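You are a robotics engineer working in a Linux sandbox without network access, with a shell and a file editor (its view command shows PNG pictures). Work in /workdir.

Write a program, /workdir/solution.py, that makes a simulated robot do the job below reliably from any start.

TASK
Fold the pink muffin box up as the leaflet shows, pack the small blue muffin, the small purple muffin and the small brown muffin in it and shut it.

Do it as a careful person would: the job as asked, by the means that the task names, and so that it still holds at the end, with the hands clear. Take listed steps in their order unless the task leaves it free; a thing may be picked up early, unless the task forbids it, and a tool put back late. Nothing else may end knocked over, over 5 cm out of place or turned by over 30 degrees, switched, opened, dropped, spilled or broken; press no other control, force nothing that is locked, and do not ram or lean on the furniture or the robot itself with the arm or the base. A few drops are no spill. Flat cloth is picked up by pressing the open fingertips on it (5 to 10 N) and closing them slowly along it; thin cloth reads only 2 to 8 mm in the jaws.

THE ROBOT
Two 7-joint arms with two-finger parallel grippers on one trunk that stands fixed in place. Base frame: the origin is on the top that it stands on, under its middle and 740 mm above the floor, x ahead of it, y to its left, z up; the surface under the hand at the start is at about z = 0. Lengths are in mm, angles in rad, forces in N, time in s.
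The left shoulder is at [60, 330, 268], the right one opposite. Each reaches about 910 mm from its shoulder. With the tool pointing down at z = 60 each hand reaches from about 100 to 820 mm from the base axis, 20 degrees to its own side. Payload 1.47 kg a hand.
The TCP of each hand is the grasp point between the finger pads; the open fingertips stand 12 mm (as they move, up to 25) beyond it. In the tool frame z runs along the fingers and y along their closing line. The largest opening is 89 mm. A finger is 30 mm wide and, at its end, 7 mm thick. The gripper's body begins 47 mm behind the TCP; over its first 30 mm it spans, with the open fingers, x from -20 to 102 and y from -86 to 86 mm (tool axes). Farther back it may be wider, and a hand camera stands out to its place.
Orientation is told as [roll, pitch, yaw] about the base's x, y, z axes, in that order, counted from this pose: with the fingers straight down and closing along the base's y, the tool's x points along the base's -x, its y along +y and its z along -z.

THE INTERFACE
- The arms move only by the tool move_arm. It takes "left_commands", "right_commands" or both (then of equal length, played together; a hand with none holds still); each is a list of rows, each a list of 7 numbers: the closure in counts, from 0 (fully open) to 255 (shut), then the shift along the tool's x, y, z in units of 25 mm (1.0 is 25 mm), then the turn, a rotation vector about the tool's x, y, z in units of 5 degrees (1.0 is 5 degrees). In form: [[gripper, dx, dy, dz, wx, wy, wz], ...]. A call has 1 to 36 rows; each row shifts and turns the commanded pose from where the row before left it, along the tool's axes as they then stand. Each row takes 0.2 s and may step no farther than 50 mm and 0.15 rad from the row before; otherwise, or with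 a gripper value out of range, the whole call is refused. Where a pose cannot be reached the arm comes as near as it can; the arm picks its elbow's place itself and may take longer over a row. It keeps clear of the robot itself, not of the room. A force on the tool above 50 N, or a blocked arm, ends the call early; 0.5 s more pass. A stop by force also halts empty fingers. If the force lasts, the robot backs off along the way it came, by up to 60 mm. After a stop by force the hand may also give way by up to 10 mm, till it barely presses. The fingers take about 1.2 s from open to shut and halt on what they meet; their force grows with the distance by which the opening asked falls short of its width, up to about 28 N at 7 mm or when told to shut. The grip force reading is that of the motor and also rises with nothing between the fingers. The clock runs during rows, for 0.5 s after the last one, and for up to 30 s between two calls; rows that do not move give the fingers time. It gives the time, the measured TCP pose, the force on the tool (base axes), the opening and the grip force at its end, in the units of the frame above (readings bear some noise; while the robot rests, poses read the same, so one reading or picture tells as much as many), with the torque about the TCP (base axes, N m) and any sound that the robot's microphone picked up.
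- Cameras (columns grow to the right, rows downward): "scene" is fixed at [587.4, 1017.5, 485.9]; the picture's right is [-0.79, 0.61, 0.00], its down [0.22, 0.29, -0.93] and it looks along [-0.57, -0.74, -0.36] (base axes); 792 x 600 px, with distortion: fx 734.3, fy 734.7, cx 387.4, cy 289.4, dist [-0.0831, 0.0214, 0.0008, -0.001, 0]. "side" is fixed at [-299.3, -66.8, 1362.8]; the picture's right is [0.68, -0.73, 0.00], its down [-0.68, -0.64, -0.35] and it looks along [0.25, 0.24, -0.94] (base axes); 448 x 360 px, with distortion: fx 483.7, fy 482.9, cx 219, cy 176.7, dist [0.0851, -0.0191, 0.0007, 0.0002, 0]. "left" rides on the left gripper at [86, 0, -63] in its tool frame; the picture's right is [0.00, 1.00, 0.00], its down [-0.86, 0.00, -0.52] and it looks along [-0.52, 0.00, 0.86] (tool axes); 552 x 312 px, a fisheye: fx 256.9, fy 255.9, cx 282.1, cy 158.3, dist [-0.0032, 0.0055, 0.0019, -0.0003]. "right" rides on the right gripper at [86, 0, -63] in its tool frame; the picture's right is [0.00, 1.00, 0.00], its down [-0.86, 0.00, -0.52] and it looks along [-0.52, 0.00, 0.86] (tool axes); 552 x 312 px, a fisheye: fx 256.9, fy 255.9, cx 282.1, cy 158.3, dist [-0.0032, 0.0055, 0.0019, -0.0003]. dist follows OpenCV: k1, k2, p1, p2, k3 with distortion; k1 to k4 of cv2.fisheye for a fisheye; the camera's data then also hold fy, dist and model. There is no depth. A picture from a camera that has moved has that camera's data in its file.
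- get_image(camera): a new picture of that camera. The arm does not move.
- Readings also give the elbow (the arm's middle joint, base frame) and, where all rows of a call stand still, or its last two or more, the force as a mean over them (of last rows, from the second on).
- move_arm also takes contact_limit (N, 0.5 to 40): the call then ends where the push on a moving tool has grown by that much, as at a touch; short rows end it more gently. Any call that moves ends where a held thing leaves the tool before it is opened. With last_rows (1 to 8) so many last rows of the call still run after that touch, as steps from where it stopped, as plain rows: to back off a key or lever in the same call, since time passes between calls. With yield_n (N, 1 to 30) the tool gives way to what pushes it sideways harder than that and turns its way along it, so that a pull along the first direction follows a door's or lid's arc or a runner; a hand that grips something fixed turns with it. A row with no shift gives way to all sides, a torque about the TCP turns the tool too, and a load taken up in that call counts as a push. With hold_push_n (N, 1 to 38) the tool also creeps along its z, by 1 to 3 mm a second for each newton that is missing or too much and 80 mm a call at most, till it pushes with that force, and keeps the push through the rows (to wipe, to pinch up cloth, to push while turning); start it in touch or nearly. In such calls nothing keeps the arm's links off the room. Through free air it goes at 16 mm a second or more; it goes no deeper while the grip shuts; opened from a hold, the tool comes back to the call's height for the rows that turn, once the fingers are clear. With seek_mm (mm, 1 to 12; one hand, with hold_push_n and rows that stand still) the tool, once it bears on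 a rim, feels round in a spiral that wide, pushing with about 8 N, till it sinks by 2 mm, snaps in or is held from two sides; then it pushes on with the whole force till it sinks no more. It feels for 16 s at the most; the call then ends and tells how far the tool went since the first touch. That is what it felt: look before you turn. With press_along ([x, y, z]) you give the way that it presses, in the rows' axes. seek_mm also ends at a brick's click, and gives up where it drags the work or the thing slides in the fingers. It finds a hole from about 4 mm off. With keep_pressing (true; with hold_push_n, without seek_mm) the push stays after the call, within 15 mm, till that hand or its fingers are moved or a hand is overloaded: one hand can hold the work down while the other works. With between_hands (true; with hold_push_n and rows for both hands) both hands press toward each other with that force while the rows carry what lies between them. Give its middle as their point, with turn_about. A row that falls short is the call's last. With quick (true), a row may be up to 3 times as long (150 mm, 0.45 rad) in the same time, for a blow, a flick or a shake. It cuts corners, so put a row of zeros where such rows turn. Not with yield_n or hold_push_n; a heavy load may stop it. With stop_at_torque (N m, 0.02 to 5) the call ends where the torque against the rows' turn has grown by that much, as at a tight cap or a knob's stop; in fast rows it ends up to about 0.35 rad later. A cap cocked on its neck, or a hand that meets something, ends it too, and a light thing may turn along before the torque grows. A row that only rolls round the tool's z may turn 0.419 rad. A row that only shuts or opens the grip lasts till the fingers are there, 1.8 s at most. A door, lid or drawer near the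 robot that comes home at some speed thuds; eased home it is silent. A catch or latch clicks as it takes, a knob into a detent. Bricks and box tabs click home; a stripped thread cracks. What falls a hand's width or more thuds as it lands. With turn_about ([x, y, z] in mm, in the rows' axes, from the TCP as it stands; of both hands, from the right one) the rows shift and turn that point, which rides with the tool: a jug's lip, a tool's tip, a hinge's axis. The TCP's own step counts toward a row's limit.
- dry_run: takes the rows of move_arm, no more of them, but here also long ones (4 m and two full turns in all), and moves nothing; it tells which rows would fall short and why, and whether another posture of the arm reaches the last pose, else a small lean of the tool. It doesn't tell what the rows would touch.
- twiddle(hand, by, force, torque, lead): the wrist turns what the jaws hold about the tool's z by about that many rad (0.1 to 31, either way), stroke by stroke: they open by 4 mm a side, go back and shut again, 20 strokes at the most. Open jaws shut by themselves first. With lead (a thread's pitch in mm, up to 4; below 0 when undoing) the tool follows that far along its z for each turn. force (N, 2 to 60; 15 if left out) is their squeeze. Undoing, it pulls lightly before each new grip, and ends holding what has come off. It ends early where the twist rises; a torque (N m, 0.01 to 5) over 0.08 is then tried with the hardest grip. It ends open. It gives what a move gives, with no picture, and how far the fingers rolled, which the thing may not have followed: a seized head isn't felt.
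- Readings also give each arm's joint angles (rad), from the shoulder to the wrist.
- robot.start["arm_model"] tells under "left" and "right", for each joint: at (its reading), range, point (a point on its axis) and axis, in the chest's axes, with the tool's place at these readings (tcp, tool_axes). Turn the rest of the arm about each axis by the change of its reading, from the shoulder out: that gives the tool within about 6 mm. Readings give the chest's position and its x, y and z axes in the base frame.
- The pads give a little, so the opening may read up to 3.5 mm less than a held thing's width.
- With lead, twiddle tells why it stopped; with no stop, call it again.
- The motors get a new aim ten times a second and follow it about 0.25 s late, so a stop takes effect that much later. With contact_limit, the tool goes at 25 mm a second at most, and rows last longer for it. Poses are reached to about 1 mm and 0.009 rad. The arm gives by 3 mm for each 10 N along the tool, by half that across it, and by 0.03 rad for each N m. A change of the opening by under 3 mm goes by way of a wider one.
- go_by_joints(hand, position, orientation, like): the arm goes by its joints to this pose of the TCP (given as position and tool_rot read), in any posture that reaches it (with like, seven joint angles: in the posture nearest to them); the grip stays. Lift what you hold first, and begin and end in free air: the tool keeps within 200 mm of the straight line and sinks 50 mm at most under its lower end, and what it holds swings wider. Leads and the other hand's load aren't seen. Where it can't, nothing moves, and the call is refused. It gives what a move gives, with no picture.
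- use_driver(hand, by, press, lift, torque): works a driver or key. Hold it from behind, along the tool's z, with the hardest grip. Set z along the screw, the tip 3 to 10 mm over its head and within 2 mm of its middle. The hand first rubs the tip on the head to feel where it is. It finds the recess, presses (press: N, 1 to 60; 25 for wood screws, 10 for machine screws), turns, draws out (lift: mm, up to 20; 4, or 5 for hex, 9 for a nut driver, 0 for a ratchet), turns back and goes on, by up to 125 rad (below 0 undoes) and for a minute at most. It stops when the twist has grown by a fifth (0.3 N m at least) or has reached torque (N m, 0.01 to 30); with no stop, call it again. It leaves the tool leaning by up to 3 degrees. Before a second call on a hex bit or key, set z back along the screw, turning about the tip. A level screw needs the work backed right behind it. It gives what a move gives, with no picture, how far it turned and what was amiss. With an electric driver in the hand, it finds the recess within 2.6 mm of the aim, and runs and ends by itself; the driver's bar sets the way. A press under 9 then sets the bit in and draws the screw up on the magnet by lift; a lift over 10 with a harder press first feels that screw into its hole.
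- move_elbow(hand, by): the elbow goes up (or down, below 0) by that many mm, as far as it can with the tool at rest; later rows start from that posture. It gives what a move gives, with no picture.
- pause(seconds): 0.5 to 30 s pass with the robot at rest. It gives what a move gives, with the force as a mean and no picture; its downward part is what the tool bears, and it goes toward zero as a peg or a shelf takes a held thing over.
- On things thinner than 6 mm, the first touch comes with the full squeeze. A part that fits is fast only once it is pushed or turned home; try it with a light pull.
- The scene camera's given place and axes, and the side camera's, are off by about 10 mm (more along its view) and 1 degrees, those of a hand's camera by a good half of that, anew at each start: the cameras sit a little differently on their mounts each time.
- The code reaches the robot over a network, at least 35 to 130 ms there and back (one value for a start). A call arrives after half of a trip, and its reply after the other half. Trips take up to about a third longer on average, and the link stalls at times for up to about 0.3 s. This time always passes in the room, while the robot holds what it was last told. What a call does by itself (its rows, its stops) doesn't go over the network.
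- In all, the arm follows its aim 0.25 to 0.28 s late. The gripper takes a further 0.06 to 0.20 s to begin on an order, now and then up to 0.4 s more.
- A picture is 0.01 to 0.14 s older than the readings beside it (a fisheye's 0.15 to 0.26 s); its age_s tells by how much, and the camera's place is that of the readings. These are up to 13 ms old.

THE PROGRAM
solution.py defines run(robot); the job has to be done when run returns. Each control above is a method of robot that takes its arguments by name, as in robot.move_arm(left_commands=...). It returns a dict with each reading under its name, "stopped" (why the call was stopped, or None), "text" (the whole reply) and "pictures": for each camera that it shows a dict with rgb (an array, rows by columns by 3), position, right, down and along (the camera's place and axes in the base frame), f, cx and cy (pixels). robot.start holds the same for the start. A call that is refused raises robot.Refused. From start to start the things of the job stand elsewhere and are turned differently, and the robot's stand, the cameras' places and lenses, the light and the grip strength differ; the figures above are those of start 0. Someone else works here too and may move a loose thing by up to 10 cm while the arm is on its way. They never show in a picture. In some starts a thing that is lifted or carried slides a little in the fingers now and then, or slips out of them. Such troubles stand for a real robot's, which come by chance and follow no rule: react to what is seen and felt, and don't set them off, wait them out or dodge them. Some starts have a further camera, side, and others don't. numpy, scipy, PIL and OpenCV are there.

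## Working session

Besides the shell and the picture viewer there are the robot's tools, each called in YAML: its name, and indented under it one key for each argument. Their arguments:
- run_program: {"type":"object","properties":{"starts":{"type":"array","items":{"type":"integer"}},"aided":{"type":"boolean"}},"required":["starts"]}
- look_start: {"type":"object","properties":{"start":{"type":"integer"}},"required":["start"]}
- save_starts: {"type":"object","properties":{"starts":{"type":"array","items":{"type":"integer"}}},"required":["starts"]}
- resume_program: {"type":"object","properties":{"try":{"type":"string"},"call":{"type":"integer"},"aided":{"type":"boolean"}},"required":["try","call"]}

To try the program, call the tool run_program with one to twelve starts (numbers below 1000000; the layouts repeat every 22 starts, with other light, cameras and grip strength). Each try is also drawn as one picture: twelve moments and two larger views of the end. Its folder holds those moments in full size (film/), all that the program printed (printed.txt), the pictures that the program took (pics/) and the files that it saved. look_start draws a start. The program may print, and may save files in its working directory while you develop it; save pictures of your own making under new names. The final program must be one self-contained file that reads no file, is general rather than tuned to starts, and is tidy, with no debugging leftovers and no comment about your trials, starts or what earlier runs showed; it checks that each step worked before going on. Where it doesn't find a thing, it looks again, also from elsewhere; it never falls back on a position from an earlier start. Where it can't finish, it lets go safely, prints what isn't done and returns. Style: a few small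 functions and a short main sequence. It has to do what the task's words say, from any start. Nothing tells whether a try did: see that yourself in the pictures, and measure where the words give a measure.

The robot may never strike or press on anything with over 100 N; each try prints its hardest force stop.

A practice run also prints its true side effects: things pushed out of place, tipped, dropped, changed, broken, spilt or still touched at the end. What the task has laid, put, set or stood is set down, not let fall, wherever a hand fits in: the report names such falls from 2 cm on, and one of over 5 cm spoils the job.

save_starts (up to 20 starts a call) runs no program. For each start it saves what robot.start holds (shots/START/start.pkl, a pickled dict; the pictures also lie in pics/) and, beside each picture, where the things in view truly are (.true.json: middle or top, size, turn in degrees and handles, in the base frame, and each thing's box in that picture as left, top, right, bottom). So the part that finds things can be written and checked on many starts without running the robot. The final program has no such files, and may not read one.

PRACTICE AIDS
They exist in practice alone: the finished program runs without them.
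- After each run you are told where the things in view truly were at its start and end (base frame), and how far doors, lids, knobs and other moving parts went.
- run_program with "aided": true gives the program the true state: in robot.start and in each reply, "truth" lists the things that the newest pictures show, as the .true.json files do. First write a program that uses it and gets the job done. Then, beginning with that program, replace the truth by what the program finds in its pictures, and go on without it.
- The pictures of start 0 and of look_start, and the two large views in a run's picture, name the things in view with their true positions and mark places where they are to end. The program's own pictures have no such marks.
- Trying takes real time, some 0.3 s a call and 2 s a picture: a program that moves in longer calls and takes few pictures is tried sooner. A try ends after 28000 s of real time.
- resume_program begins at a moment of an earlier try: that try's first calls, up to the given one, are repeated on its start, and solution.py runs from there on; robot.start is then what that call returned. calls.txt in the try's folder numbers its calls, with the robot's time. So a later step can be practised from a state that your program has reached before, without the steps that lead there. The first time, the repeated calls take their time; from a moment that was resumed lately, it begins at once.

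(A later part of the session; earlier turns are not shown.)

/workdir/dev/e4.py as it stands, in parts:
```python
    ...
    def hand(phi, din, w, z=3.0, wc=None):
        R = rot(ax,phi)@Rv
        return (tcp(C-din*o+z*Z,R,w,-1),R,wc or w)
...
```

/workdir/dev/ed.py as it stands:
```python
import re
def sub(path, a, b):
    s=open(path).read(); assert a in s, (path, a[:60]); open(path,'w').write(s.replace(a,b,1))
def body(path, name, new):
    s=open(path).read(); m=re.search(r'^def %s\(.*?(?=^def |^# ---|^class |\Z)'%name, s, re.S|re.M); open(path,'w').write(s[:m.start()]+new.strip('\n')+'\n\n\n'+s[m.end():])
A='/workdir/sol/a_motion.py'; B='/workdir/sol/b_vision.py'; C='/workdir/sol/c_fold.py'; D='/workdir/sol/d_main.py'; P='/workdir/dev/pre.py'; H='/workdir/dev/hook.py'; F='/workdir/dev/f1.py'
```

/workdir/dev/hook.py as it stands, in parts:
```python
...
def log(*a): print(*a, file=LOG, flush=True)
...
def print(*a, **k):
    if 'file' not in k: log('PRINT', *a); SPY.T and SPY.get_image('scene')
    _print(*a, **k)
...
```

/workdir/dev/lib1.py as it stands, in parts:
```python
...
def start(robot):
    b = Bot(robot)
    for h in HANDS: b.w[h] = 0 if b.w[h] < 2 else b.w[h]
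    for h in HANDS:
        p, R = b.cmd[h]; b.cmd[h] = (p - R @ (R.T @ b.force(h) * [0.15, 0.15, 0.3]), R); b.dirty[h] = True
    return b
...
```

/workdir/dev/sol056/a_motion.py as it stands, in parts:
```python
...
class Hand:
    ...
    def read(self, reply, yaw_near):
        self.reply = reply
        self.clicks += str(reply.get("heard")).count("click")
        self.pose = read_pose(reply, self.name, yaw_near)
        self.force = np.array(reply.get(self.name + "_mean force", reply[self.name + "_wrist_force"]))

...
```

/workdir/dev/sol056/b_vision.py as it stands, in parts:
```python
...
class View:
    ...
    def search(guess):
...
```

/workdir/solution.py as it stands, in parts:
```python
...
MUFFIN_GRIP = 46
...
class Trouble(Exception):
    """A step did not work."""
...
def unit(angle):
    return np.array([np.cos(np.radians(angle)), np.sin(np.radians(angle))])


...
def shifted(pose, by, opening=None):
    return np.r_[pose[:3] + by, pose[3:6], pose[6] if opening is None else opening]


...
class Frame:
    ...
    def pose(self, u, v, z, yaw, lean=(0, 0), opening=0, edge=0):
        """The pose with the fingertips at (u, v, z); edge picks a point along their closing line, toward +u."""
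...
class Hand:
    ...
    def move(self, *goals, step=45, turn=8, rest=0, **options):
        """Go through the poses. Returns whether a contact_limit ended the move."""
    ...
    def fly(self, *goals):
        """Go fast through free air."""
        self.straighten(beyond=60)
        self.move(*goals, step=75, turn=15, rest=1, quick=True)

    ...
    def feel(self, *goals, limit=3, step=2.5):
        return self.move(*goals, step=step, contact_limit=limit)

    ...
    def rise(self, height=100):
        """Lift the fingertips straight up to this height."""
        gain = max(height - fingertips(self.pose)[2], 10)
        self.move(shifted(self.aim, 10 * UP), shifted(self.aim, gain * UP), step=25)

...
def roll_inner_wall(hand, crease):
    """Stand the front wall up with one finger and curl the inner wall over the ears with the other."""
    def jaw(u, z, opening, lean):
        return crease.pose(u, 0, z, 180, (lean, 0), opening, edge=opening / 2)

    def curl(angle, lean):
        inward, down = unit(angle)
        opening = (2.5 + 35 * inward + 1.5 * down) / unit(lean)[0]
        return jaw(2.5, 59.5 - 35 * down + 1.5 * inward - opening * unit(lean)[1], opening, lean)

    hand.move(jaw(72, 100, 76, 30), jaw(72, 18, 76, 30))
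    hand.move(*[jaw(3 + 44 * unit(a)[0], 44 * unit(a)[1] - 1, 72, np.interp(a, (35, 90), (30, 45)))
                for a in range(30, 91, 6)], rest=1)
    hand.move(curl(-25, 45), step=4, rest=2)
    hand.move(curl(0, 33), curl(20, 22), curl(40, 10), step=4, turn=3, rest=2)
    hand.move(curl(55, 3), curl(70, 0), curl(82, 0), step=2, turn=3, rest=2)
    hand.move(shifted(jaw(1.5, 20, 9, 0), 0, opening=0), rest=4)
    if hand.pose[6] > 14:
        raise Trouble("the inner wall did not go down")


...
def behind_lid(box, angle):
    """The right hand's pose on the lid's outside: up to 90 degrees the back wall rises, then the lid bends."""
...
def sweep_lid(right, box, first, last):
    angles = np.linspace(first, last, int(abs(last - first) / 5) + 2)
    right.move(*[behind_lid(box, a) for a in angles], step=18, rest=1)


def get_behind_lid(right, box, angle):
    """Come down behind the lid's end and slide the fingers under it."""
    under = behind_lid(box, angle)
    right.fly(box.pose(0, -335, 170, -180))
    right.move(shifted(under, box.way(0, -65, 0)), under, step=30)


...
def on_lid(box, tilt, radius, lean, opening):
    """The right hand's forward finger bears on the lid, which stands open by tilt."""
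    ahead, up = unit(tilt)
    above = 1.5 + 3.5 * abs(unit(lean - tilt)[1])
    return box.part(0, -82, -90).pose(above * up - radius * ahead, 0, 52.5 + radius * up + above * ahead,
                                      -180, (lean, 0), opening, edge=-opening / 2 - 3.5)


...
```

```bash
cd /workdir && awk '/ shut_lid /{f=1} f{print}' runs/058_start74/log.txt | cut -c1-170 | head -100; cat dev/roll.py; python3 dev/roll.py 058
```

```text
#437 shut_lid L[383.5 139. 112.2] w56 |
#438 shut_lid L[386.3 117.6 30.8] w56 | B(385,21 y0.0) bl(412,42,20) br(386,-9,20) pu(349,42,20)
#439 get_behind_lid R[ 385.6 -308.5 167.4] w0 |
#440 get_behind_lid R[ 384.4 -229. 76.5] w0 | FL76 bl(412,43,20)
#441 sweep_lid R[383.2 -7.3 153.5] w0 | B(384,21 y0.0) FW90 LID29 FL68 br(385,-9,20)
#442 lower R[383.7 26.8 117.4] w0 | B(385,21 y0.0) FW89 LID54 br(386,-9,20) pu(349,43,20)
#443 shut_lid R[385. -47.1 67.9] w85 | BW90 LID55
#444 lower R[384.5 -27.3 58.8] w85 | B(385,22 y0.0) FW90 LID66 bl(412,44,20)
#445 shut_lid L[382.6 160.1 70.5] w56 | FW89
#446 shut_lid L[384.8 123.9 63.2] w56 | LID65 FL74
#447 shut_lid L[383.3 105.9 58.9] w56 F[ 1 2 -1] | LID64 FL95
#448 lower R[384.8 -27. 55.3] w86 F[-1 -1 3] | LID73 FL103 bl(413,44,20) br(386,-8,20) pu(350,43,20)
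#449 shut_lid L[385. 108. 59.8] w56 F[0 2 0] | B(386,22 y0.0) LID74 FL96 br(387,-8,20)
#450 lower R[385.8 -24.1 57. ] w88 F[0 0 9] | BW86 LBE89 LID78 FL90 RBE89 br(387,-8,19)
#451 shut_lid L[385.6 114.1 61.6] w56 row 3: LEFT | br(387,-8,20) pu(350,44,20)
#452 shut_lid L[384.9 147.4 105.3] w56 |
#453 lower R[386. -23.4 58.6] w87 F[ 0 -1 5] | bl(413,45,20)
#454 shut_lid R[387.8 -23.4 56.9] w87 F[-2 -1 10] | br(387,-8,19)
#455 shut_lid R[387.9 -23.4 56.9] w87 F[-2 -1 11] |
#456 shut_lid R[387.5 -24. 56.9] w86 F[-2 -1 3] row 3: LEFT | B(386,26 y0.0) bl(413,49,20) br(387,-4,20) pu(350,48,20)
#457 shut_lid R[387.5 -30.6 54.8] w87 F[0 1 9] | br(387,-4,19)
#458 rise R[384.1 -32.6 140.7] w84 | B(385,28 y0.0) BW72 LID57 FL68 bl(412,50,20) br(386,-3,20) pu(349,49,20)
#459 go_by_joints joints right [ 21. -7. 16. 141. 29. 37. 15.] -> [ 53. -7. -16. 142. 23. 36. 20.] | RBE90
#460 park_right R[ 430.3 -433.1 105.7] w0 |
#461 go_by_joints joints right [ 24. -10. -40. 143. -9. 45. -9.] -> [-15. -8. -1. 143. 0. 45. -16.] |
#462 fold L[471.5 25.8 216.7] w0 | BW49 LID46
#463 fold pic left |
  SEE! [385.2  25.2   0.1] err [ 0.2 -2.8  0.1] q0.97 {'wall top': '124/88', 'inner wall': '86/92'}
#464 shut_lid L[380.9 139.5 109.8] w56 |
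#465 shut_lid L[384. 119.1 31.7] w56 | B(384,23 y0.0) bl(412,45,20) br(385,-8,20) pu(349,44,20)
#466 get_behind_lid R[ 385.2 -307.9 172.6] w0 | B(384,22 y0.0)
#467 get_behind_lid R[ 385.7 -229.3 72.5] w0 | LID45
#468 sweep_lid R[385. -6.1 151.9] w0 F[ 0 -1 2] | B(385,23 y0.0) FW90 LID57 WT87 br(386,-7,20) pu(349,45,20)
#469 lower R[385.9 0.6 149.2] w0 F[ 1 -1 2] row 5: TOUCH | B(386,25 y0.0) LW90 RW86 bl(413,48,20) br(387,-5,20) pu(350,47,20)
PRINT Again: the lid catches on the box
#470 print pic scene | LID56
#471 let_go R[386. 0.7 149. ] w0 | bl(413,47,20)
#472 rise R[384.9 0.1 158.5] w0 | pu(350,46,20)
#473 let_go L[385. 123.1 34.6] w70 | FW89
#474 rise L[385.7 122.4 131.1] w70 | BW70 RBE92
#475 go_by_joints joints right [ 13. -6. 27. 134. 21. 43. 27.] -> [ 37. -5. 4. 134. 17. 43. 29.] | LID57
#476 park_right R[ 435.5 -436. 106.6] w0 |
#477 go_by_joints joints right [ 13. -8. -29. 142. -5. 45. -12.] -> [-14. -7. -1. 142. 0. 45. -16.] |
#478 fold L[470.4 24.9 215.7] w0 | BW49 LBE91 LID46
#479 fold pic left |
  SEE [386.7  23.4   0.3] err [ 0.7 -1.6  0.3] q0.99 
#480 shut_lid L[383.9 135.8 110.9] w56 |
#481 shut_lid L[385.8 119.4 30.4] w56 | B(386,23 y0.0) FW90 bl(413,45,20) br(387,-7,20) pu(350,45,20)
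#482 get_behind_lid R[ 388.6 -314.8 166.8] w0 | FW89 br(387,-8,20) pu(350,44,20)
#483 get_behind_lid R[ 387.8 -228.8 76.8] w0 | LID45
#484 sweep_lid R[387. -4.3 156.5] w0 F[ 1 -2 2] | FW90 LID57 br(387,-7,20)
#485 lower R[388.3 0.6 153. ] w0 F[ 0 -1 2] row 5: TOUCH | B(388,25 y1.0) IW93 LW89 RW84 WT86 bl(414,48,20) br(389,-5,20) pu(352,47,20)
PRINT Again: the lid catches on the box
#486 print pic scene |
#487 let_go R[388.4 0.6 152.1] w0 F[0 0 2] | bl(415,48,20) br(389,-6,20) pu(352,46,20)
#488 rise R[387.5 0.1 161.4] w0 | B(388,24 y1.0) LID56 bl(414,47,20)
#489 let_go L[386.6 122.4 33.8] w70 |
#490 rise L[384.6 122.7 130.4] w70 | BW69 FW89
#491 go_by_joints joints right [ 13. -6. 27. 133. 21. 44. 26.] -> [ 46. -5. -6. 133. 17. 43. 29.] | LID57
#492 park_right R[ 430.2 -434.3 101.3] w0 |
#493 go_by_joints joints right [ 16. -8. -32. 143. -6. 44. -11.] -> [-15. -7. -1. 143. 0. 44. -16.] |
#494 fold L[472.8 24.2 215.8] w0 | BW49 LID46
#495 fold pic left |
  SEE! [388.   21.7   0.5] err [-0.  -2.3 -0.5] q0.97 {'wall top': '123/86', 'inner wall': '86/93'}
#496 shut_lid L[388.3 136. 113.6] w56 |
#497 shut_lid L[387.6 116.6 29. ] w56 | B(387,20 y0.0) FW90 bl(414,43,20) br(388,-10,20) pu(351,42,20)
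#498 get_behind_lid R[ 391.5 -317. 167.5] w0 |
#499 get_behind_lid R[ 387.7 -228.5 75.1] w0 F[-1 1 -1] | LID45
#500 sweep_lid R[389.5 -8.4 156.9] w0 F[ 0 -2 3] | B(387,21 y0.0) LID57 bl(414,44,20) br(389,-9,20) pu(351,43,20)
#501 lower R[389.6 -3.5 153.8] w0 F[ 0 -2 1] row 5: TOUCH | B(388,23 y1.0) LW88 bl(415,46,20) br(390,-8,20) pu(352,45,20)
PRINT Again: the lid catches on the box
#502 print pic scene | pu(352,44,20)
#503 let_go R[389.4 -3.6 153.1] w0 | B(388,22 y1.0) bl(415,45,20) br(389,-8,20)
#504 rise R[389.3 -4.5 164.2] w0 | LID56 br(390,-8,20)
#505 let_go L[388.1 119.9 32. ] w70 | LID57
#506 rise L[387. 122.2 130.9] w70 | BW68
#507 go_by_joints joints right [ 13. -6. 27. 133. 21. 45. 25.] -> [ 38. -6. 1. 133. 17. 44. 28.] |
#508 park_right R[ 430.1 -434.2 103.2] w0 |
#509 go_by_joints joints right [ 15. -9. -30. 143. -6. 45. -12.] -> [-16. -8. -0. 143. -0. 45. -16.] |
#510 fold L[473.7 21.3 214.9] w0 | BW49 LID46
#511 fold pic left |
  SEE! [388.3  19.1   0.6] err [ 0.3 -2.9 -0.4] q0.96 {'wall top': '124/86', 'inner wall': '86/93'}
PRINT Stopped: these creases do not stay folded: back wall, lid, flap. Not done: shut lid, put leaflet back
#512 print pic scene |
#513 let_go R[ 430.2 -433.6 103.3] w0 |
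#514 rise R[ 430.9 -433.7 129.4] w0 |
#515 let_go L[473.5 21.6 214.9] w0 |
#516 rise L[473. 21.5 224.3] w0 |
END 991.7
import sys,glob,re
for d in sorted(x for p in sys.argv[1:] for x in glob.glob('/workdir/runs/'+p+'*')):
    L=open(d+'/log.txt').read().split('\n'); S={'IW':0,'WT':0,'FW':0}; out=[]; B=None; k=0
    for l in L:
        m=re.search(r'B\((\S+),(\S+) y',l)
        if m: B=float(m[2])
        for a,v in re.findall(r' (IW|WT|FW)(-?\d+)',l): S[a]=int(v)
        if not l.startswith('#'): continue
        w=l.split()[1]; m=re.search(r'L\[ *(\S+) +(\S+) +(\S+?) *\] w(\d+)',l)
        if w in('roll_inner_wall','lock_tabs') and m:
            y,z,o=float(m[2])-B,float(m[3]),int(m[4])
            if o<34 and z<40 and not (w=='lock_tabs' and o>=14 and out and out[-1][0]=='l' and 'click' not in l): out.append('%s(%.0f,%.0f,w%d)%d/%d%s'%(w[0],y,z,o,S['WT'],S['IW'],'*' if 'click' in l else ''))
    print(d[16:17]+d[23:],' '.join(out))
866 r(68,37,w30)5/120 r(74,32,w19)28/125 r(77,28,w12)47/124 l(77,28,w16)43/122 l(79,16,w11)69/109 l(79,16,w10)72/109 l(78,15,w14)89/92*
867 r(68,37,w33)6/117 r(68,36,w31)6/121 r(74,31,w19)28/126 r(77,26,w13)47/124 l(76,27,w17)42/122 l(79,16,w10)76/104 l(77,16,w14)88/92*
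868 r(68,37,w31)7/117 r(72,32,w21)25/124 r(77,26,w12)49/124 l(76,27,w17)43/122 l(79,17,w11)70/108 l(80,16,w10)74/106 l(78,16,w15)90/91*
869 r(68,35,w31)5/123 r(74,31,w19)27/126 r(76,27,w13)45/125 l(75,28,w16)41/122 l(78,11,w11)70/108 l(79,12,w9)71/109 l(78,12,w15)90/91*
870 r(67,36,w30)7/121 r(73,30,w18)26/129 r(76,26,w13)46/125 l(76,27,w16)42/123 l(79,12,w10)71/109 l(78,12,w15)90/91*
871 r(68,36,w32)5/120 r(67,37,w31)5/120 r(75,33,w17)29/126 r(78,29,w11)50/124 l(77,29,w16)44/122 l(79,16,w12)70/108 l(79,16,w10)75/105 l(77,16,w15)90/90*
873 r(68,37,w30)4/121 r(73,34,w19)23/127 r(76,29,w15)40/125 r(70,35,w29)32/102 r(78,25,w11)54/122 r(79,24,w9)58/121 l(78,25,w16)50/120 l(79,16,w9)78/102 l(77,16,w15)89/91*
874 r(68,36,w31)4/122 r(74,32,w19)24/128 r(77,28,w15)41/125 r(67,36,w32)31/96 r(77,28,w13)48/123 r(79,26,w9)58/121 l(78,27,w16)47/121 l(79,12,w12)70/108 l(79,11,w10)71/109 l(78,11,w16)89/91*
878 r(67,37,w31)4/121 r(74,32,w18)27/127 r(77,29,w12)46/125 l(76,29,w17)40/122 l(78,15,w11)70/108 l(79,14,w10)75/105 l(77,14,w16)90/90*
879 r(67,37,w31)6/119 r(73,31,w20)26/126 r(76,26,w14)45/124 l(75,27,w16)41/123 l(80,16,w10)81/100*
```

```bash
cd /workdir && cat > dev/jump.py <<'E'
import sys,glob,re,numpy as np
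for d in sorted(x for p in sys.argv[1:] for x in glob.glob('/workdir/runs/'+p+'*')):
    try: L=open(d+'/log.txt').read().split('\n')
    except: continue
    P={}; out=[]
    for l in L:
        if not l.startswith('#'): continue
        w=l.split()[1]
        for n,x,y in re.findall(r' (B|bl|br|pu|leaf)\((-?\d+),(-?\d+)',l):
            p=np.array([float(x),float(y)])
            if n in P and np.linalg.norm(p-P[n])>7:
                ok = (n=='B' and w in('drag_blank','carry','push_box')) or (n=='leaf' and 'leaflet' in w) or (n in('bl','br','pu') and (w in('swing_to','set_muffin','push_box') or np.linalg.norm(P[n]-P['B'])<260 and abs(p-P['B']).max()<70))
                if not ok: out.append('%s %s %s %s'%(l.split()[0],w,n,(p-P[n]).astype(int)))
            P[n]=p
    print(d[14:],'; '.join(out))
E
python3 dev/jump.py 054 055 056 058 | cut -c1-260
cat > dev/lid2.py <<'E'
import sys,glob,re,numpy as np
for d in sorted(x for p in sys.argv[1:] for x in glob.glob('/workdir/runs/'+p+'*')):
    L=open(d+'/log.txt').read().split('\n'); S={'BW':0,'LID':0,'FL':0}; out=[]; B=0; on=0
    for l in L:
        m=re.search(r'B\((\S+),(\S+) y',l)
        if m: B=float(m[2])
        for a,v in re.findall(r' (BW|LID|FL)(-?\d+)',l): S[a]=int(v)
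        if not l.startswith('#'): continue
        w=l.split()[1]
        if w in('shut_lid','lower','tuck_flap') and S['LID']>62:
            m=re.search(r'([LR])\[ *(\S+) +(\S+) +(\S+?) *\] w\d+( F\[.*?\])?',l)
            if not m: continue
            F=np.linalg.norm([float(x) for x in m[5][3:-1].split()]) if m[5] else 0
            out.append('%s%.0f,%.0f F%.0f %d/%d'%(m[1],float(m[3])-B,float(m[4]),F,S['LID'],S['FL']))
    print(d[16:17]+d[23:],' | '.join(out[3:12]))
E
python3 dev/lid2.py 056 058
```

```text
054_start0 
054_start5 
055_start23 
055_start24 
055_start25 
055_start26 
055_start28 
055_start29 
055_start30 #261 lock_tabs B [  8 -18]
055_start31 
055_start34 
055_start35 
055_start37 #240 carry bl [-1 10]; #240 carry br [-1  9]; #240 carry pu [-1 10]
055_start38 
056_start32 
056_start33 
056_start36 
056_start39 
056_start40 
056_start41 
056_start46 
056_start47 
056_start50 
056_start51 
056_start52 
056_start53 
058_start66 
058_start67 
058_start68 
058_start69 
058_start70 
058_start71 
058_start73 #210 rise B [-2 13]; #212 park_right B [  0 -17]
058_start74 #209 rise B [-1 11]; #210 go_by_joints B [  1 -16]
058_start78 
058_start79 
632 R-52,55 F4 72/108 | L83,59 F2 73/102 | R-52,51 F3 82/94 | L120,104 F0 83/93 | R-55,49 F2 86/92 | R-56,45 F2 93/92 | R-55,45 F0 94/92 | R-59,49 F0 94/92
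633 L82,59 F1 64/99 | R-51,54 F2 73/106 | L84,59 F0 74/101 | R-52,50 F2 84/93 | L125,105 F0 84/93 | R-51,48 F0 87/92 | R-50,46 F2 93/92 | R-51,46 F2 93/92 | R-56,50 F0 93/92
636 L81,59 F0 63/98 | R-51,55 F4 73/107 | L84,58 F0 73/102 | R-53,51 F2 83/93 | L121,105 F0 83/93 | R-55,49 F0 87/91 | R-55,46 F2 93/87 | R-55,46 F0 93/87 | R-60,49 F0 93/87
639 R-52,56 F5 71/108 | L82,59 F0 72/103 | R-51,52 F3 81/97 | L120,105 F0 82/94 | R-55,50 F0 85/92 | R-55,44 F0 94/92 | R-55,44 F2 94/92 | R-60,49 F0 94/92
640 L82,58 F0 64/101 | R-52,55 F2 73/108 | L83,59 F0 74/101 | R-51,50 F2 84/92 | L124,106 F0 84/92 | R-52,48 F2 88/91 | R-53,45 F2 93/91 | R-53,45 F0 94/91 | R-59,49 F0 94/91
641 R-50,55 F4 72/105 | L85,59 F0 73/100 | R-50,52 F0 81/95 | L125,106 F0 81/95 | R-52,48 F0 85/94 | R-52,45 F2 92/94 | R-52,45 F0 92/94 | R-60,49 F0 94/94
646 
647 L81,59 F3 63/98 | R-51,56 F4 72/107 | L84,59 F2 73/100 | R-51,51 F2 83/93 | L124,106 F0 83/93 | R-53,50 F2 84/94 | R-54,45 F2 92/94 | R-54,45 F2 93/94 | R-58,49 F0 93/94
650 R-50,55 F4 72/107 | L86,59 F2 73/99 | R-51,50 F2 82/94 | L122,105 F0 83/94 | R-54,49 F0 86/92 | R-53,45 F0 93/92 | R-54,45 F2 94/92 | R-58,49 F0 94/92
651 
652 
653 L82,58 F0 64/98 | R-50,55 F2 73/106 | L85,59 F2 73/101 | R-50,50 F3 84/92 | L123,106 F0 84/92 | R-49,49 F2 87/92 | R-50,44 F0 94/92 | R-50,44 F0 94/92 | R-57,49 F0 94/92
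866 L81,60 F0 63/99 | R-51,54 F2 73/107 | L83,59 F2 73/102 | R-51,50 F3 84/92 | L120,104 F0 85/92 | R-53,49 F0 87/91 | R-55,45 F2 93/91 | R-54,45 F2 94/91 | R-59,50 F2 94/91
867 L82,59 F4 63/98 | R-51,54 F2 73/106 | L85,58 F3 74/100 | R-51,50 F2 83/93 | L125,105 F0 83/94 | R-51,48 F2 85/94 | R-50,44 F0 92/94 | R-51,44 F0 92/94 | R-56,50 F0 93/94
868 R-49,54 F3 73/104 | L84,59 F0 73/101 | R-50,51 F2 83/93 | L123,104 F0 83/93 | R-54,49 F0 86/93 | R-55,45 F2 94/93 | R-55,44 F2 94/93 | R-61,50 F0 94/93
869 L82,58 F2 64/97 | R-50,54 F3 73/106 | L84,59 F0 74/101 | R-51,51 F3 83/93 | L124,104 F0 83/94 | R-52,49 F0 86/93 | R-53,45 F3 93/93 | R-53,45 F0 93/93 | R-58,48 F0 93/93
870 R-52,56 F0 72/106 | L84,60 F2 72/101 | R-52,50 F2 83/93 | L120,105 F0 83/93 | R-55,48 F3 87/91 | R-56,45 F2 93/91 | R-56,45 F0 94/91 | R-62,49 F0 94/91
871 L82,58 F0 64/99 | R-52,54 F4 74/107 | L84,60 F2 74/102 | R-50,50 F4 84/92 | L123,105 F0 84/93 | R-52,47 F0 88/91 | R-53,45 F2 93/91 | R-53,45 F0 93/91 | R-57,48 F0 93/91
873 R-52,56 F3 71/108 | L83,59 F2 72/102 | R-51,52 F4 83/94 | L121,106 F0 84/93 | R-54,50 F0 86/92 | R-54,45 F0 93/92 | R-54,45 F0 93/92 | R-60,48 F0 93/92
874 L84,59 F2 64/95 | R-49,55 F3 73/103 | L86,60 F2 74/96 | R-46,57 F9 78/90 | L92,62 F0 78/90 | L125,105 F0 78/90 | R-45,59 F5 78/90 | R-45,57 F10 78/90 | R-45,57 F11 78/90
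878 R-52,55 F4 72/108 | L83,59 F2 73/102 | R-52,50 F3 84/92 | L121,105 F0 84/93 | R-54,48 F0 87/91 | R-55,45 F0 94/91 | R-55,45 F0 94/91 | R-60,50 F0 94/91
879 L82,58 F2 63/97 | R-51,54 F3 73/106 | L85,59 F0 74/98 | R-51,50 F2 82/95 | L122,105 F1 82/95 | R-53,48 F0 86/92 | R-53,45 F2 93/92 | R-54,44 F2 94/92 | R-58,49 F0 94/92
```

```bash
cd /workdir && python3 - <<'E'
import sys; sys.path.insert(0,'dev')
from ed import *
sub(C,"    if hand.pose[6] > 14:\n        raise Trouble(\"the inner wall","    if hand.pose[6] > 20:\n        raise Trouble(\"the inner wall")
body(C,'shut_lid','''
def lower_lid(right, *poses, limit=12):
    if right.feel(*poses, limit=limit, step=4):
        raise Trouble("the lid catches on the box")


def bring_lid_over(right, box):
    """Once bent, the lid gives sooner than the back wall; then that is pushed up first."""
    if box.angles["lid"] < 25:
        get_behind_lid(right, box, 25)
        sweep_lid(right, box, 25, 120)
        lower_lid(right, *[behind_lid(box, a) for a in range(125, 146, 5)])
        right.move(on_lid(box, 35, 98, 24, 30), on_lid(box, 35, 62, 30, 85), step=8, rest=2)
    else:
        right.fly(box.pose(0, -230, 150, -180, (0, -30)))
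        right.move(*[box.pose(0, v, z, -180, (0, -30)) for v, z in ((-160, 30), (-125, 26))], step=30)
        right.move(*[box.pose(0, v, z, -180, (0, -30)) for v, z in ((-90, 38), (-90, 51))], step=6)
        lower_lid(right, on_lid(box, 40, 8, 35, 0), on_lid(box, 35, 22, 42, 28), on_lid(box, 33, 44, 44, 58))


def shut_lid(left, right, box):
    """The right hand brings the lid over; the left one keeps the box from sliding, then tucks the flap in."""
    def front(v, z, lean):
        return box.pose(0, v + 15 * unit(lean)[0], z - 15 * unit(lean)[1], 270, (0, lean), 56)

    def astride(tilt, radius=76):
        return on_lid(box, tilt, radius, tilt + 11, 85)

    left.fly(front(100, 120, 30))
    left.move(front(94, 38, 30), front(83, 38, 30), step=20)
    bring_lid_over(right, box)
    lower_lid(right, astride(33, 64), astride(28, 72), astride(24))
    left.move(front(125, 45, 25), front(122, 72, 0))
    left.move(front(85, 63, 0), step=4)
    left.move(front(66, 62, 12), step=4, rest=1)
    lower_lid(right, *map(astride, (21, 18, 15, 12)), limit=20)
    left.move(front(70, 64, 20), step=2, turn=3)
    lower_lid(right, *map(astride, (10, 8)), limit=20)
    left.move(front(80, 68, 20), front(110, 110, 20), step=10)
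    lower_lid(right, astride(5), limit=20)
    right.feel(*map(astride, range(4, -3, -1)), limit=10)
    right.move(right.aim, rest=2)
    right.move(astride(8, 70), step=3, rest=1)
    right.rise(150)
''')
E
sed -i "s/'lower','tuck_flap'/'lower','lower_lid'/" dev/lid2.py
cat > dev/inject.py <<'E'
# fault injection for testing the recoveries
_N = {'lid': 0, 'set': 0}
_lower, _set = lower_lid, set_muffin
def lower_lid(right, *poses, limit=12):
    _N['lid'] += 1
    if _N['lid'] == 3: raise Trouble('INJECTED lid')
    _lower(right, *poses, limit=limit)
def set_muffin(left, box, spots):
    _N['set'] += 1
    if _N['set'] == 2:
        u, v, yaw = spots[0]; goal = box.pose(u, v, 88, yaw, (0, 0), MUFFIN_GRIP)
        part = left.aim.copy(); k = (int(abs(left.robot.start['right_position'][1]) * 10) % 3) * 0.25
        part[:2] += k * (goal[:2] - part[:2]); log('INJECT drop at', k)
        left.move(part); left.move(shifted(part, 0, opening=62), rest=2); left.move(part, rest=3)
    _set(left, box, spots)
E
cat sol/*.py dev/hook.py dev/inject.py > solution.py; python3 -m py_compile solution.py
```

```text
(no output)
```

run_program:
  starts: [1000,1001,1002,1003,1004,1005,1006,1007,1008,1009,1019,1020]
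  aided: true

```text
start 1000: the program ran to its end; ended at 986 s after 512 calls; force stops 0; side effects: none; picture: runs/059_start1000/film.png
truly, at the start (base frame, mm): pink muffin box middle [123.0, 125.0, 2.0], turned 180.0 degrees; small blue muffin middle [216.0, 472.0, 21.0], turned -133.0 degrees; pink muffin box inside top [123.0, 123.0, 3.0], turned 180.0 degrees; small purple muffin middle [147.0, 526.0, 21.0], turned -63.0 degrees; small brown muffin middle [88.0, 593.0, 21.0], turned 7.0 degrees; box leaflet middle [384.0, 133.0, 133.0], turned -92.0 degrees; pink muffin box left back ear middle [225.0, 18.0, 2.0], turned to 0.0 degrees (shut 90.0, open 0.0); pink muffin box left side middle [225.0, 125.0, 2.0], turned to -0.0 degrees (shut 90.0, open 0.0); pink muffin box left lid wing middle [215.0, -88.0, 2.0], turned to 0.0 degrees (shut 90.0, open 0.0); pink muffin box left front ear middle [225.0, 232.0, 2.0], turned to -0.0 degrees (shut 90.0, open 0.0); long platter middle [150.0, 529.0, 6.0], turned 47.0 degrees; folded blue t-shirt middle [292.0, 871.0, 31.0], turned -89.0 degrees; folded navy t-shirt middle [295.0, 875.0, 10.0], turned -91.0 degrees; pink muffin box back wall middle [123.0, 18.0, 2.0], turned to -0.0 degrees (shut 90.0, open 0.0)
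truly, at the end (base frame, mm): pink muffin box middle [331.0, 240.0, 2.0], turned 178.0 degrees; small blue muffin middle [361.0, 285.0, 20.0], turned -174.0 degrees; pink muffin box inside top [331.0, 238.0, 3.0], turned 178.0 degrees; small purple muffin middle [296.0, 288.0, 20.0], turned -103.0 degrees; small brown muffin middle [327.0, 244.0, 20.0], turned -178.0 degrees; pink muffin box lid flap middle [327.0, 122.0, 201.0], turned to 68.1 degrees (shut 90.0, open 0.0); pink muffin box left lid wing middle [399.0, 131.0, 121.0], turned to 90.3 degrees (shut 90.0, open 0.0); pink muffin box lid middle [327.0, 114.0, 115.0], turned to 35.0 degrees (shut 90.0, open 0.0); pink muffin box left side middle [407.0, 237.0, 27.0], turned to 89.3 degrees (shut 90.0, open 0.0); pink muffin box wall top middle [333.0, 318.0, 53.0], turned to 84.9 degrees (shut 90.0, open 0.0); pink muffin box right lid wing middle [256.0, 135.0, 121.0], turned to 91.4 degrees (shut 90.0, open 0.0); pink muffin box left front ear middle [381.0, 317.0, 27.0], turned to 89.6 degrees (shut 90.0, open 0.0); pink muffin box left back ear middle [376.0, 162.0, 27.0], turned to 93.4 degrees (shut 90.0, open 0.0); pink muffin box inner wall middle [333.0, 315.0, 28.0], turned to 94.2 degrees (shut 90.0, open 0.0); pink muffin box front wall middle [333.0, 322.0, 27.0], turned to 89.5 degrees (shut 90.0, open 0.0); pink muffin box back wall middle [327.0, 141.0, 20.0], turned to 47.5 degrees (shut 90.0, open 0.0)
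truly, parts that move: pink muffin box left back ear turns from 90 (shut) to 0 (open) degrees: 0 at the start, -71.7 to 171.5 on the way, 93.4 at the end; pink muffin box left side turns from 90 (shut) to 0 (open) degrees: -0 at the start, -0 to 159.2 on the way, 89.3 at the end; pink muffin box left lid wing turns from 90 (shut) to 0 (open) degrees: 0 at the start, 0 to 169.5 on the way, 90.3 at the end; pink muffin box left front ear turns from 90 (shut) to 0 (open) degrees: -0 at the start, -71.8 to 169.4 on the way, 89.6 at the end; pink muffin box back wall turns from 90 (shut) to 0 (open) degrees: -0 at the start, -1.8 to 91.3 on the way, 47.5 at the end; pink muffin box inner wall turns from 90 (shut) to 0 (open) degrees: 0 at the start, 0 to 154.8 on the way, 94.2 at the end; pink muffin box wall top turns from 90 (shut) to 0 (open) degrees: -0 at the start, -0.3 to 89.1 on the way, 84.9 at the end; pink muffin box lid turns from 90 (shut) to 0 (open) degrees: 0 at the start, -0.6 to 65 on the way, 35 at the end
Again: no muffin is between the fingers
Again: INJECTED lid
Again: the lid catches on the box
Again: the lid catches on the box
Again: the lid catches on the box
Stopped: these creases do not stay folded: back wall, lid, flap. Not done: shut lid, put leaflet back

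start 1001: the program ran to its end; ended at 940 s after 487 calls; force stops 0; side effects: none; picture: runs/059_start1001/film.png
truly, at the start (base frame, mm): pink muffin box middle [169.0, 106.0, 2.0], turned -174.0 degrees; small blue muffin middle [245.0, 535.0, 21.0], turned -98.0 degrees; pink muffin box inside top [169.0, 105.0, 3.0], turned -174.0 degrees; small purple muffin middle [157.0, 540.0, 21.0], turned -28.0 degrees; small brown muffin middle [71.0, 560.0, 21.0], turned 42.0 degrees; box leaflet middle [428.0, 69.0, 133.0], turned -81.0 degrees; pink muffin box left back ear middle [282.0, 12.0, 2.0], turned to 0.0 degrees (shut 90.0, open 0.0); pink muffin box left side middle [270.0, 118.0, 2.0], turned to -0.0 degrees (shut 90.0, open 0.0); pink muffin box left lid wing middle [284.0, -94.0, 2.0], turned to 0.0 degrees (shut 90.0, open 0.0); pink muffin box back wall middle [181.0, 0.0, 2.0], turned to -0.0 degrees (shut 90.0, open 0.0); pink muffin box left front ear middle [258.0, 225.0, 2.0], turned to -0.0 degrees (shut 90.0, open 0.0); pink muffin box lid middle [192.0, -101.0, 2.0], turned to 0.0 degrees (shut 90.0, open 0.0); pink muffin box front wall middle [157.0, 213.0, 2.0], turned to -0.0 degrees (shut 90.0, open 0.0); pink muffin box wall top middle [153.0, 242.0, 2.0], turned to -0.0 degrees (shut 90.0, open 0.0); pink muffin box lid flap middle [203.0, -198.0, 2.0], turned to 0.0 degrees (shut 90.0, open 0.0); pink muffin box right back ear middle [79.0, -11.0, 2.0], turned to 0.0 degrees (shut 90.0, open 0.0)
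truly, at the end (base frame, mm): pink muffin box middle [338.0, 257.0, 2.0], turned 178.0 degrees; small blue muffin middle [337.0, 259.0, 20.0], turned 124.0 degrees; pink muffin box inside top [338.0, 256.0, 3.0], turned 178.0 degrees; small purple muffin middle [311.0, 305.0, 20.0], turned -58.0 degrees; small brown muffin middle [366.0, 303.0, 20.0], turned -47.0 degrees; pink muffin box lid flap middle [335.0, 137.0, 201.0], turned to 68.0 degrees (shut 90.0, open 0.0); pink muffin box left lid wing middle [407.0, 147.0, 121.0], turned to 90.5 degrees (shut 90.0, open 0.0); pink muffin box lid middle [334.0, 130.0, 115.0], turned to 34.4 degrees (shut 90.0, open 0.0); pink muffin box left side middle [415.0, 255.0, 27.0], turned to 89.0 degrees (shut 90.0, open 0.0); pink muffin box wall top middle [340.0, 336.0, 53.0], turned to 86.0 degrees (shut 90.0, open 0.0); pink muffin box right lid wing middle [264.0, 151.0, 121.0], turned to 92.4 degrees (shut 90.0, open 0.0); pink muffin box left front ear middle [388.0, 334.0, 28.0], turned to 89.6 degrees (shut 90.0, open 0.0); pink muffin box left back ear middle [384.0, 178.0, 28.0], turned to 91.1 degrees (shut 90.0, open 0.0); pink muffin box inner wall middle [340.0, 332.0, 28.0], turned to 93.2 degrees (shut 90.0, open 0.0); pink muffin box front wall middle [340.0, 339.0, 27.0], turned to 89.4 degrees (shut 90.0, open 0.0); pink muffin box back wall middle [335.0, 158.0, 20.0], turned to 47.3 degrees (shut 90.0, open 0.0)
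truly, parts that move: pink muffin box left back ear turns from 90 (shut) to 0 (open) degrees: 0 at the start, -70.7 to 169.9 on the way, 91.1 at the end; pink muffin box left side turns from 90 (shut) to 0 (open) degrees: -0 at the start, -0 to 158.9 on the way, 89 at the end; pink muffin box left lid wing turns from 90 (shut) to 0 (open) degrees: 0 at the start, 0 to 171.8 on the way, 90.5 at the end; pink muffin box back wall turns from 90 (shut) to 0 (open) degrees: -0 at the start, -2.7 to 91.2 on the way, 47.3 at the end; pink muffin box left front ear turns from 90 (shut) to 0 (open) degrees: -0 at the start, -70.7 to 170.8 on the way, 89.6 at the end; pink muffin box lid turns from 90 (shut) to 0 (open) degrees: 0 at the start, -0.6 to 64.8 on the way, 34.4 at the end; pink muffin box front wall turns from 90 (shut) to 0 (open) degrees: -0 at the start, -0.2 to 90.5 on the way, 89.4 at the end; pink muffin box wall top turns from 90 (shut) to 0 (open) degrees: -0 at the start, -0.6 to 89.9 on the way, 86 at the end
Again: no muffin is between the fingers
Again: INJECTED lid
Again: the lid catches on the box
Again: the lid catches on the box
Again: the lid catches on the box
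Stopped: these creases do not stay folded: back wall, lid, flap. Not done: shut lid, put leaflet back

start 1002: the program ran to its end; ended at 978 s after 503 calls; force stops 0; side effects: none; picture: runs/059_start1002/film.png
truly, at the start (base frame, mm): pink muffin box middle [170.0, -159.0, 2.0], turned 169.0 degrees; small blue muffin middle [365.0, 186.0, 21.0], turned -72.0 degrees; pink muffin box inside top [170.0, -161.0, 3.0], turned 169.0 degrees; small purple muffin middle [284.0, 152.0, 21.0], turned -2.0 degrees; small brown muffin middle [197.0, 133.0, 21.0], turned 68.0 degrees; box leaflet middle [418.0, -223.0, 133.0], turned -100.0 degrees; long platter middle [282.0, 156.0, 6.0], turned 108.0 degrees; pink muffin box left side middle [270.0, -179.0, 2.0], turned to -0.0 degrees (shut 90.0, open 0.0); pink muffin box left front ear middle [291.0, -74.0, 2.0], turned to -0.0 degrees (shut 90.0, open 0.0); pink muffin box left back ear middle [249.0, -284.0, 2.0], turned to 0.0 degrees (shut 90.0, open 0.0); pink muffin box front wall middle [191.0, -54.0, 2.0], turned to -0.0 degrees (shut 90.0, open 0.0); pink muffin box left lid wing middle [218.0, -386.0, 2.0], turned to 0.0 degrees (shut 90.0, open 0.0); pink muffin box back wall middle [149.0, -265.0, 2.0], turned to -0.0 degrees (shut 90.0, open 0.0); pink muffin box wall top middle [197.0, -26.0, 2.0], turned to -0.0 degrees (shut 90.0, open 0.0); pink muffin box inner wall middle [202.0, 2.0, 2.0], turned to 0.0 degrees (shut 90.0, open 0.0); pink muffin box lid middle [129.0, -365.0, 2.0], turned to 0.0 degrees (shut 90.0, open 0.0)
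truly, at the end (base frame, mm): pink muffin box middle [403.0, 9.0, 2.0], turned 177.0 degrees; small blue muffin middle [401.0, 13.0, 20.0], turned -144.0 degrees; pink muffin box inside top [403.0, 8.0, 3.0], turned 177.0 degrees; small purple muffin middle [372.0, 58.0, 20.0], turned 9.0 degrees; small brown muffin middle [435.0, 54.0, 20.0], turned 88.0 degrees; pink muffin box lid flap middle [397.0, -112.0, 201.0], turned to 66.9 degrees (shut 90.0, open 0.0); pink muffin box left lid wing middle [469.0, -103.0, 121.0], turned to 91.3 degrees (shut 90.0, open 0.0); pink muffin box lid middle [396.0, -118.0, 115.0], turned to 34.1 degrees (shut 90.0, open 0.0); pink muffin box left side middle [480.0, 5.0, 27.0], turned to 89.0 degrees (shut 90.0, open 0.0); pink muffin box wall top middle [408.0, 88.0, 53.0], turned to 86.1 degrees (shut 90.0, open 0.0); pink muffin box right lid wing middle [326.0, -95.0, 121.0], turned to 90.7 degrees (shut 90.0, open 0.0); pink muffin box left front ear middle [455.0, 85.0, 28.0], turned to 89.6 degrees (shut 90.0, open 0.0); pink muffin box left back ear middle [447.0, -70.0, 27.0], turned to 91.7 degrees (shut 90.0, open 0.0); pink muffin box inner wall middle [407.0, 84.0, 28.0], turned to 93.0 degrees (shut 90.0, open 0.0); pink muffin box front wall middle [408.0, 91.0, 27.0], turned to 89.4 degrees (shut 90.0, open 0.0); pink muffin box back wall middle [398.0, -89.0, 20.0], turned to 47.2 degrees (shut 90.0, open 0.0)
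truly, parts that move: pink muffin box left side turns from 90 (shut) to 0 (open) degrees: -0 at the start, -0 to 160.1 on the way, 89 at the end; pink muffin box left front ear turns from 90 (shut) to 0 (open) degrees: -0 at the start, -74.7 to 171.6 on the way, 89.6 at the end; pink muffin box left back ear turns from 90 (shut) to 0 (open) degrees: 0 at the start, -74.7 to 170.6 on the way, 91.7 at the end; pink muffin box front wall turns from 90 (shut) to 0 (open) degrees: -0 at the start, -0.2 to 90.5 on the way, 89.4 at the end; pink muffin box left lid wing turns from 90 (shut) to 0 (open) degrees: 0 at the start, 0 to 171.5 on the way, 91.3 at the end; pink muffin box back wall turns from 90 (shut) to 0 (open) degrees: -0 at the start, -2.2 to 91.3 on the way, 47.2 at the end; pink muffin box wall top turns from 90 (shut) to 0 (open) degrees: -0 at the start, -0.5 to 90.1 on the way, 86.1 at the end; pink muffin box inner wall turns from 90 (shut) to 0 (open) degrees: 0 at the start, 0 to 154.8 on the way, 93 at the end
Again: no muffin is between the fingers
Again: INJECTED lid
Again: the lid catches on the box
Again: the lid catches on the box
Again: the lid catches on the box
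Stopped: these creases do not stay folded: back wall, lid, flap. Not done: shut lid, put leaflet back

start 1003: the program ran to its end; ended at 935 s after 495 calls; force stops 0; side effects: none; picture: runs/059_start1003/film.png
truly, at the start (base frame, mm): pink muffin box middle [144.0, 139.0, 2.0], turned 172.0 degrees; small blue muffin middle [68.0, 481.0, 21.0], turned 110.0 degrees; pink muffin box inside top [144.0, 137.0, 3.0], turned 172.0 degrees; small purple muffin middle [148.0, 519.0, 21.0], turned -180.0 degrees; small brown muffin middle [233.0, 542.0, 21.0], turned -110.0 degrees; box leaflet middle [384.0, 42.0, 133.0], turned -89.0 degrees; pink muffin box left side middle [245.0, 124.0, 2.0], turned to -0.0 degrees (shut 90.0, open 0.0); pink muffin box left back ear middle [230.0, 19.0, 2.0], turned to 0.0 degrees (shut 90.0, open 0.0); pink muffin box left front ear middle [261.0, 231.0, 2.0], turned to -0.0 degrees (shut 90.0, open 0.0); pink muffin box left lid wing middle [204.0, -85.0, 2.0], turned to 0.0 degrees (shut 90.0, open 0.0); long platter middle [149.0, 516.0, 6.0], turned -70.0 degrees; folded blue t-shirt middle [292.0, 871.0, 31.0], turned -89.0 degrees; pink muffin box back wall middle [129.0, 33.0, 2.0], turned to -0.0 degrees (shut 90.0, open 0.0); folded navy t-shirt middle [295.0, 875.0, 10.0], turned -91.0 degrees; pink muffin box front wall middle [160.0, 245.0, 2.0], turned to -0.0 degrees (shut 90.0, open 0.0); pink muffin box lid middle [114.0, -68.0, 2.0], turned to 0.0 degrees (shut 90.0, open 0.0)
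truly, at the end (base frame, mm): pink muffin box middle [339.0, 259.0, 2.0], turned -180.0 degrees; small blue muffin middle [365.0, 306.0, 20.0], turned 25.0 degrees; pink muffin box inside top [339.0, 258.0, 3.0], turned -180.0 degrees; small purple muffin middle [300.0, 305.0, 20.0], turned 117.0 degrees; small brown muffin middle [333.0, 264.0, 20.0], turned 114.0 degrees; pink muffin box lid flap middle [340.0, 136.0, 201.0], turned to 66.8 degrees (shut 90.0, open 0.0); pink muffin box left lid wing middle [412.0, 150.0, 121.0], turned to 90.3 degrees (shut 90.0, open 0.0); pink muffin box lid middle [340.0, 131.0, 114.0], turned to 34.2 degrees (shut 90.0, open 0.0); pink muffin box left side middle [416.0, 260.0, 27.0], turned to 89.6 degrees (shut 90.0, open 0.0); pink muffin box wall top middle [339.0, 338.0, 53.0], turned to 84.8 degrees (shut 90.0, open 0.0); pink muffin box right lid wing middle [268.0, 149.0, 121.0], turned to 91.6 degrees (shut 90.0, open 0.0); pink muffin box left back ear middle [388.0, 183.0, 27.0], turned to 92.6 degrees (shut 90.0, open 0.0); pink muffin box left front ear middle [386.0, 338.0, 27.0], turned to 89.6 degrees (shut 90.0, open 0.0); pink muffin box inner wall middle [339.0, 334.0, 28.0], turned to 94.3 degrees (shut 90.0, open 0.0); pink muffin box front wall middle [339.0, 341.0, 27.0], turned to 89.5 degrees (shut 90.0, open 0.0); pink muffin box back wall middle [340.0, 160.0, 20.0], turned to 46.7 degrees (shut 90.0, open 0.0)
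truly, parts that move: pink muffin box left side turns from 90 (shut) to 0 (open) degrees: -0 at the start, -0 to 159.8 on the way, 89.6 at the end; pink muffin box left back ear turns from 90 (shut) to 0 (open) degrees: 0 at the start, -73.9 to 170.5 on the way, 92.6 at the end; pink muffin box left front ear turns from 90 (shut) to 0 (open) degrees: -0 at the start, -74 to 170.1 on the way, 89.6 at the end; pink muffin box left lid wing turns from 90 (shut) to 0 (open) degrees: 0 at the start, 0 to 170.5 on the way, 90.3 at the end; pink muffin box back wall turns from 90 (shut) to 0 (open) degrees: -0 at the start, -2.5 to 91.3 on the way, 46.7 at the end; pink muffin box front wall turns from 90 (shut) to 0 (open) degrees: -0 at the start, -0.2 to 90.5 on the way, 89.5 at the end; pink muffin box lid turns from 90 (shut) to 0 (open) degrees: 0 at the start, -0.7 to 64.8 on the way, 34.2 at the end; pink muffin box inner wall turns from 90 (shut) to 0 (open) degrees: 0 at the start, 0 to 154.8 on the way, 94.3 at the end
Again: no muffin is between the fingers
Again: INJECTED lid
Again: the lid catches on the box
Again: the lid catches on the box
Again: the lid catches on the box
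Stopped: these creases do not stay folded: back wall, lid, flap. Not done: shut lid, put leaflet back

start 1004: the program ran to its end; ended at 973 s after 526 calls; force stops 0; side effects: none; picture: runs/059_start1004/film.png
truly, at the start (base frame, mm): pink muffin box middle [159.0, 117.0, 2.0], turned 171.0 degrees; small blue muffin middle [58.0, 506.0, 21.0], turned 119.0 degrees; pink muffin box inside top [159.0, 116.0, 3.0], turned 171.0 degrees; small purple muffin middle [131.0, 556.0, 21.0], turned -171.0 degrees; small brown muffin middle [212.0, 592.0, 21.0], turned -101.0 degrees; box leaflet middle [429.0, 196.0, 133.0], turned -91.0 degrees; pink muffin box left side middle [260.0, 101.0, 2.0], turned to -0.0 degrees (shut 90.0, open 0.0); pink muffin box left back ear middle [242.0, -5.0, 2.0], turned to 0.0 degrees (shut 90.0, open 0.0); pink muffin box left front ear middle [277.0, 207.0, 2.0], turned to -0.0 degrees (shut 90.0, open 0.0); long platter middle [133.0, 553.0, 6.0], turned -61.0 degrees; pink muffin box left lid wing middle [215.0, -107.0, 2.0], turned to 0.0 degrees (shut 90.0, open 0.0); pink muffin box back wall middle [141.0, 11.0, 2.0], turned to -0.0 degrees (shut 90.0, open 0.0); folded blue t-shirt middle [292.0, 871.0, 31.0], turned -89.0 degrees; pink muffin box front wall middle [177.0, 223.0, 2.0], turned to -0.0 degrees (shut 90.0, open 0.0); pink muffin box wall top middle [181.0, 252.0, 2.0], turned to -0.0 degrees (shut 90.0, open 0.0); folded navy t-shirt middle [295.0, 875.0, 10.0], turned -91.0 degrees
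truly, at the end (base frame, mm): pink muffin box middle [237.0, 230.0, 2.0], turned 171.0 degrees; pink muffin box inside top [237.0, 228.0, 3.0], turned 171.0 degrees; small brown muffin middle [237.0, 233.0, 20.0], turned 100.0 degrees; pink muffin box lid middle [236.0, 222.0, 60.0], turned to 87.2 degrees (shut 90.0, open 0.0); box leaflet middle [438.0, 201.0, 133.0], turned -90.0 degrees; pink muffin box left lid wing middle [308.0, 217.0, 41.0], turned to 90.6 degrees (shut 90.0, open 0.0); pink muffin box left back ear middle [273.0, 145.0, 27.0], turned to 89.4 degrees (shut 90.0, open 0.0); pink muffin box back wall middle [225.0, 148.0, 27.0], turned to 87.1 degrees (shut 90.0, open 0.0); pink muffin box left side middle [313.0, 219.0, 27.0], turned to 89.3 degrees (shut 90.0, open 0.0); pink muffin box right back ear middle [178.0, 160.0, 28.0], turned to 89.4 degrees (shut 90.0, open 0.0); pink muffin box wall top middle [249.0, 308.0, 53.0], turned to 85.0 degrees (shut 90.0, open 0.0); pink muffin box lid flap middle [248.0, 299.0, 47.0], turned to 90.9 degrees (shut 90.0, open 0.0); pink muffin box right lid wing middle [166.0, 238.0, 41.0], turned to 91.5 degrees (shut 90.0, open 0.0); pink muffin box left front ear middle [296.0, 301.0, 27.0], turned to 89.6 degrees (shut 90.0, open 0.0); pink muffin box right side middle [161.0, 242.0, 27.0], turned to 89.0 degrees (shut 90.0, open 0.0); pink muffin box inner wall middle [248.0, 304.0, 28.0], turned to 94.2 degrees (shut 90.0, open 0.0)
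truly, parts that move: pink muffin box left side turns from 90 (shut) to 0 (open) degrees: -0 at the start, -0 to 159.9 on the way, 89.3 at the end; pink muffin box left back ear turns from 90 (shut) to 0 (open) degrees: 0 at the start, -74 to 169.5 on the way, 89.4 at the end; pink muffin box left front ear turns from 90 (shut) to 0 (open) degrees: -0 at the start, -74 to 171.2 on the way, 89.6 at the end; pink muffin box left lid wing turns from 90 (shut) to 0 (open) degrees: 0 at the start, 0 to 172 on the way, 90.6 at the end; pink muffin box back wall turns from 90 (shut) to 0 (open) degrees: -0 at the start, -1.7 to 91.2 on the way, 87.1 at the end; pink muffin box front wall turns from 90 (shut) to 0 (open) degrees: -0 at the start, -0.2 to 90.5 on the way, 89.5 at the end; pink muffin box wall top turns from 90 (shut) to 0 (open) degrees: -0 at the start, -0.3 to 89.4 on the way, 85 at the end; pink muffin box inner wall turns from 90 (shut) to 0 (open) degrees: 0 at the start, 0 to 154.7 on the way, 94.2 at the end
Again: no muffin is between the fingers
Again: INJECTED lid
Again: the lid catches on the box
Again: the lid catches on the box
The box is folded, packed and shut.

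start 1005: the program ran to its end; ended at 964 s after 518 calls; force stops 0; side effects: none; picture: runs/059_start1005/film.png
truly, at the start (base frame, mm): pink muffin box middle [144.0, -157.0, 2.0], turned 177.0 degrees; small blue muffin middle [239.0, 170.0, 21.0], turned 163.0 degrees; pink muffin box inside top [144.0, -159.0, 3.0], turned 177.0 degrees; small purple muffin middle [256.0, 257.0, 21.0], turned -127.0 degrees; small brown muffin middle [289.0, 339.0, 21.0], turned -57.0 degrees; box leaflet middle [408.0, -190.0, 133.0], turned -91.0 degrees; long platter middle [260.0, 256.0, 6.0], turned -17.0 degrees; pink muffin box left front ear middle [252.0, -55.0, 2.0], turned to -0.0 degrees (shut 90.0, open 0.0); pink muffin box left side middle [247.0, -162.0, 2.0], turned to -0.0 degrees (shut 90.0, open 0.0); pink muffin box front wall middle [150.0, -50.0, 2.0], turned to -0.0 degrees (shut 90.0, open 0.0); pink muffin box wall top middle [151.0, -21.0, 2.0], turned to -0.0 degrees (shut 90.0, open 0.0); pink muffin box inner wall middle [153.0, 7.0, 2.0], turned to 0.0 degrees (shut 90.0, open 0.0); pink muffin box left back ear middle [241.0, -269.0, 2.0], turned to 0.0 degrees (shut 90.0, open 0.0)
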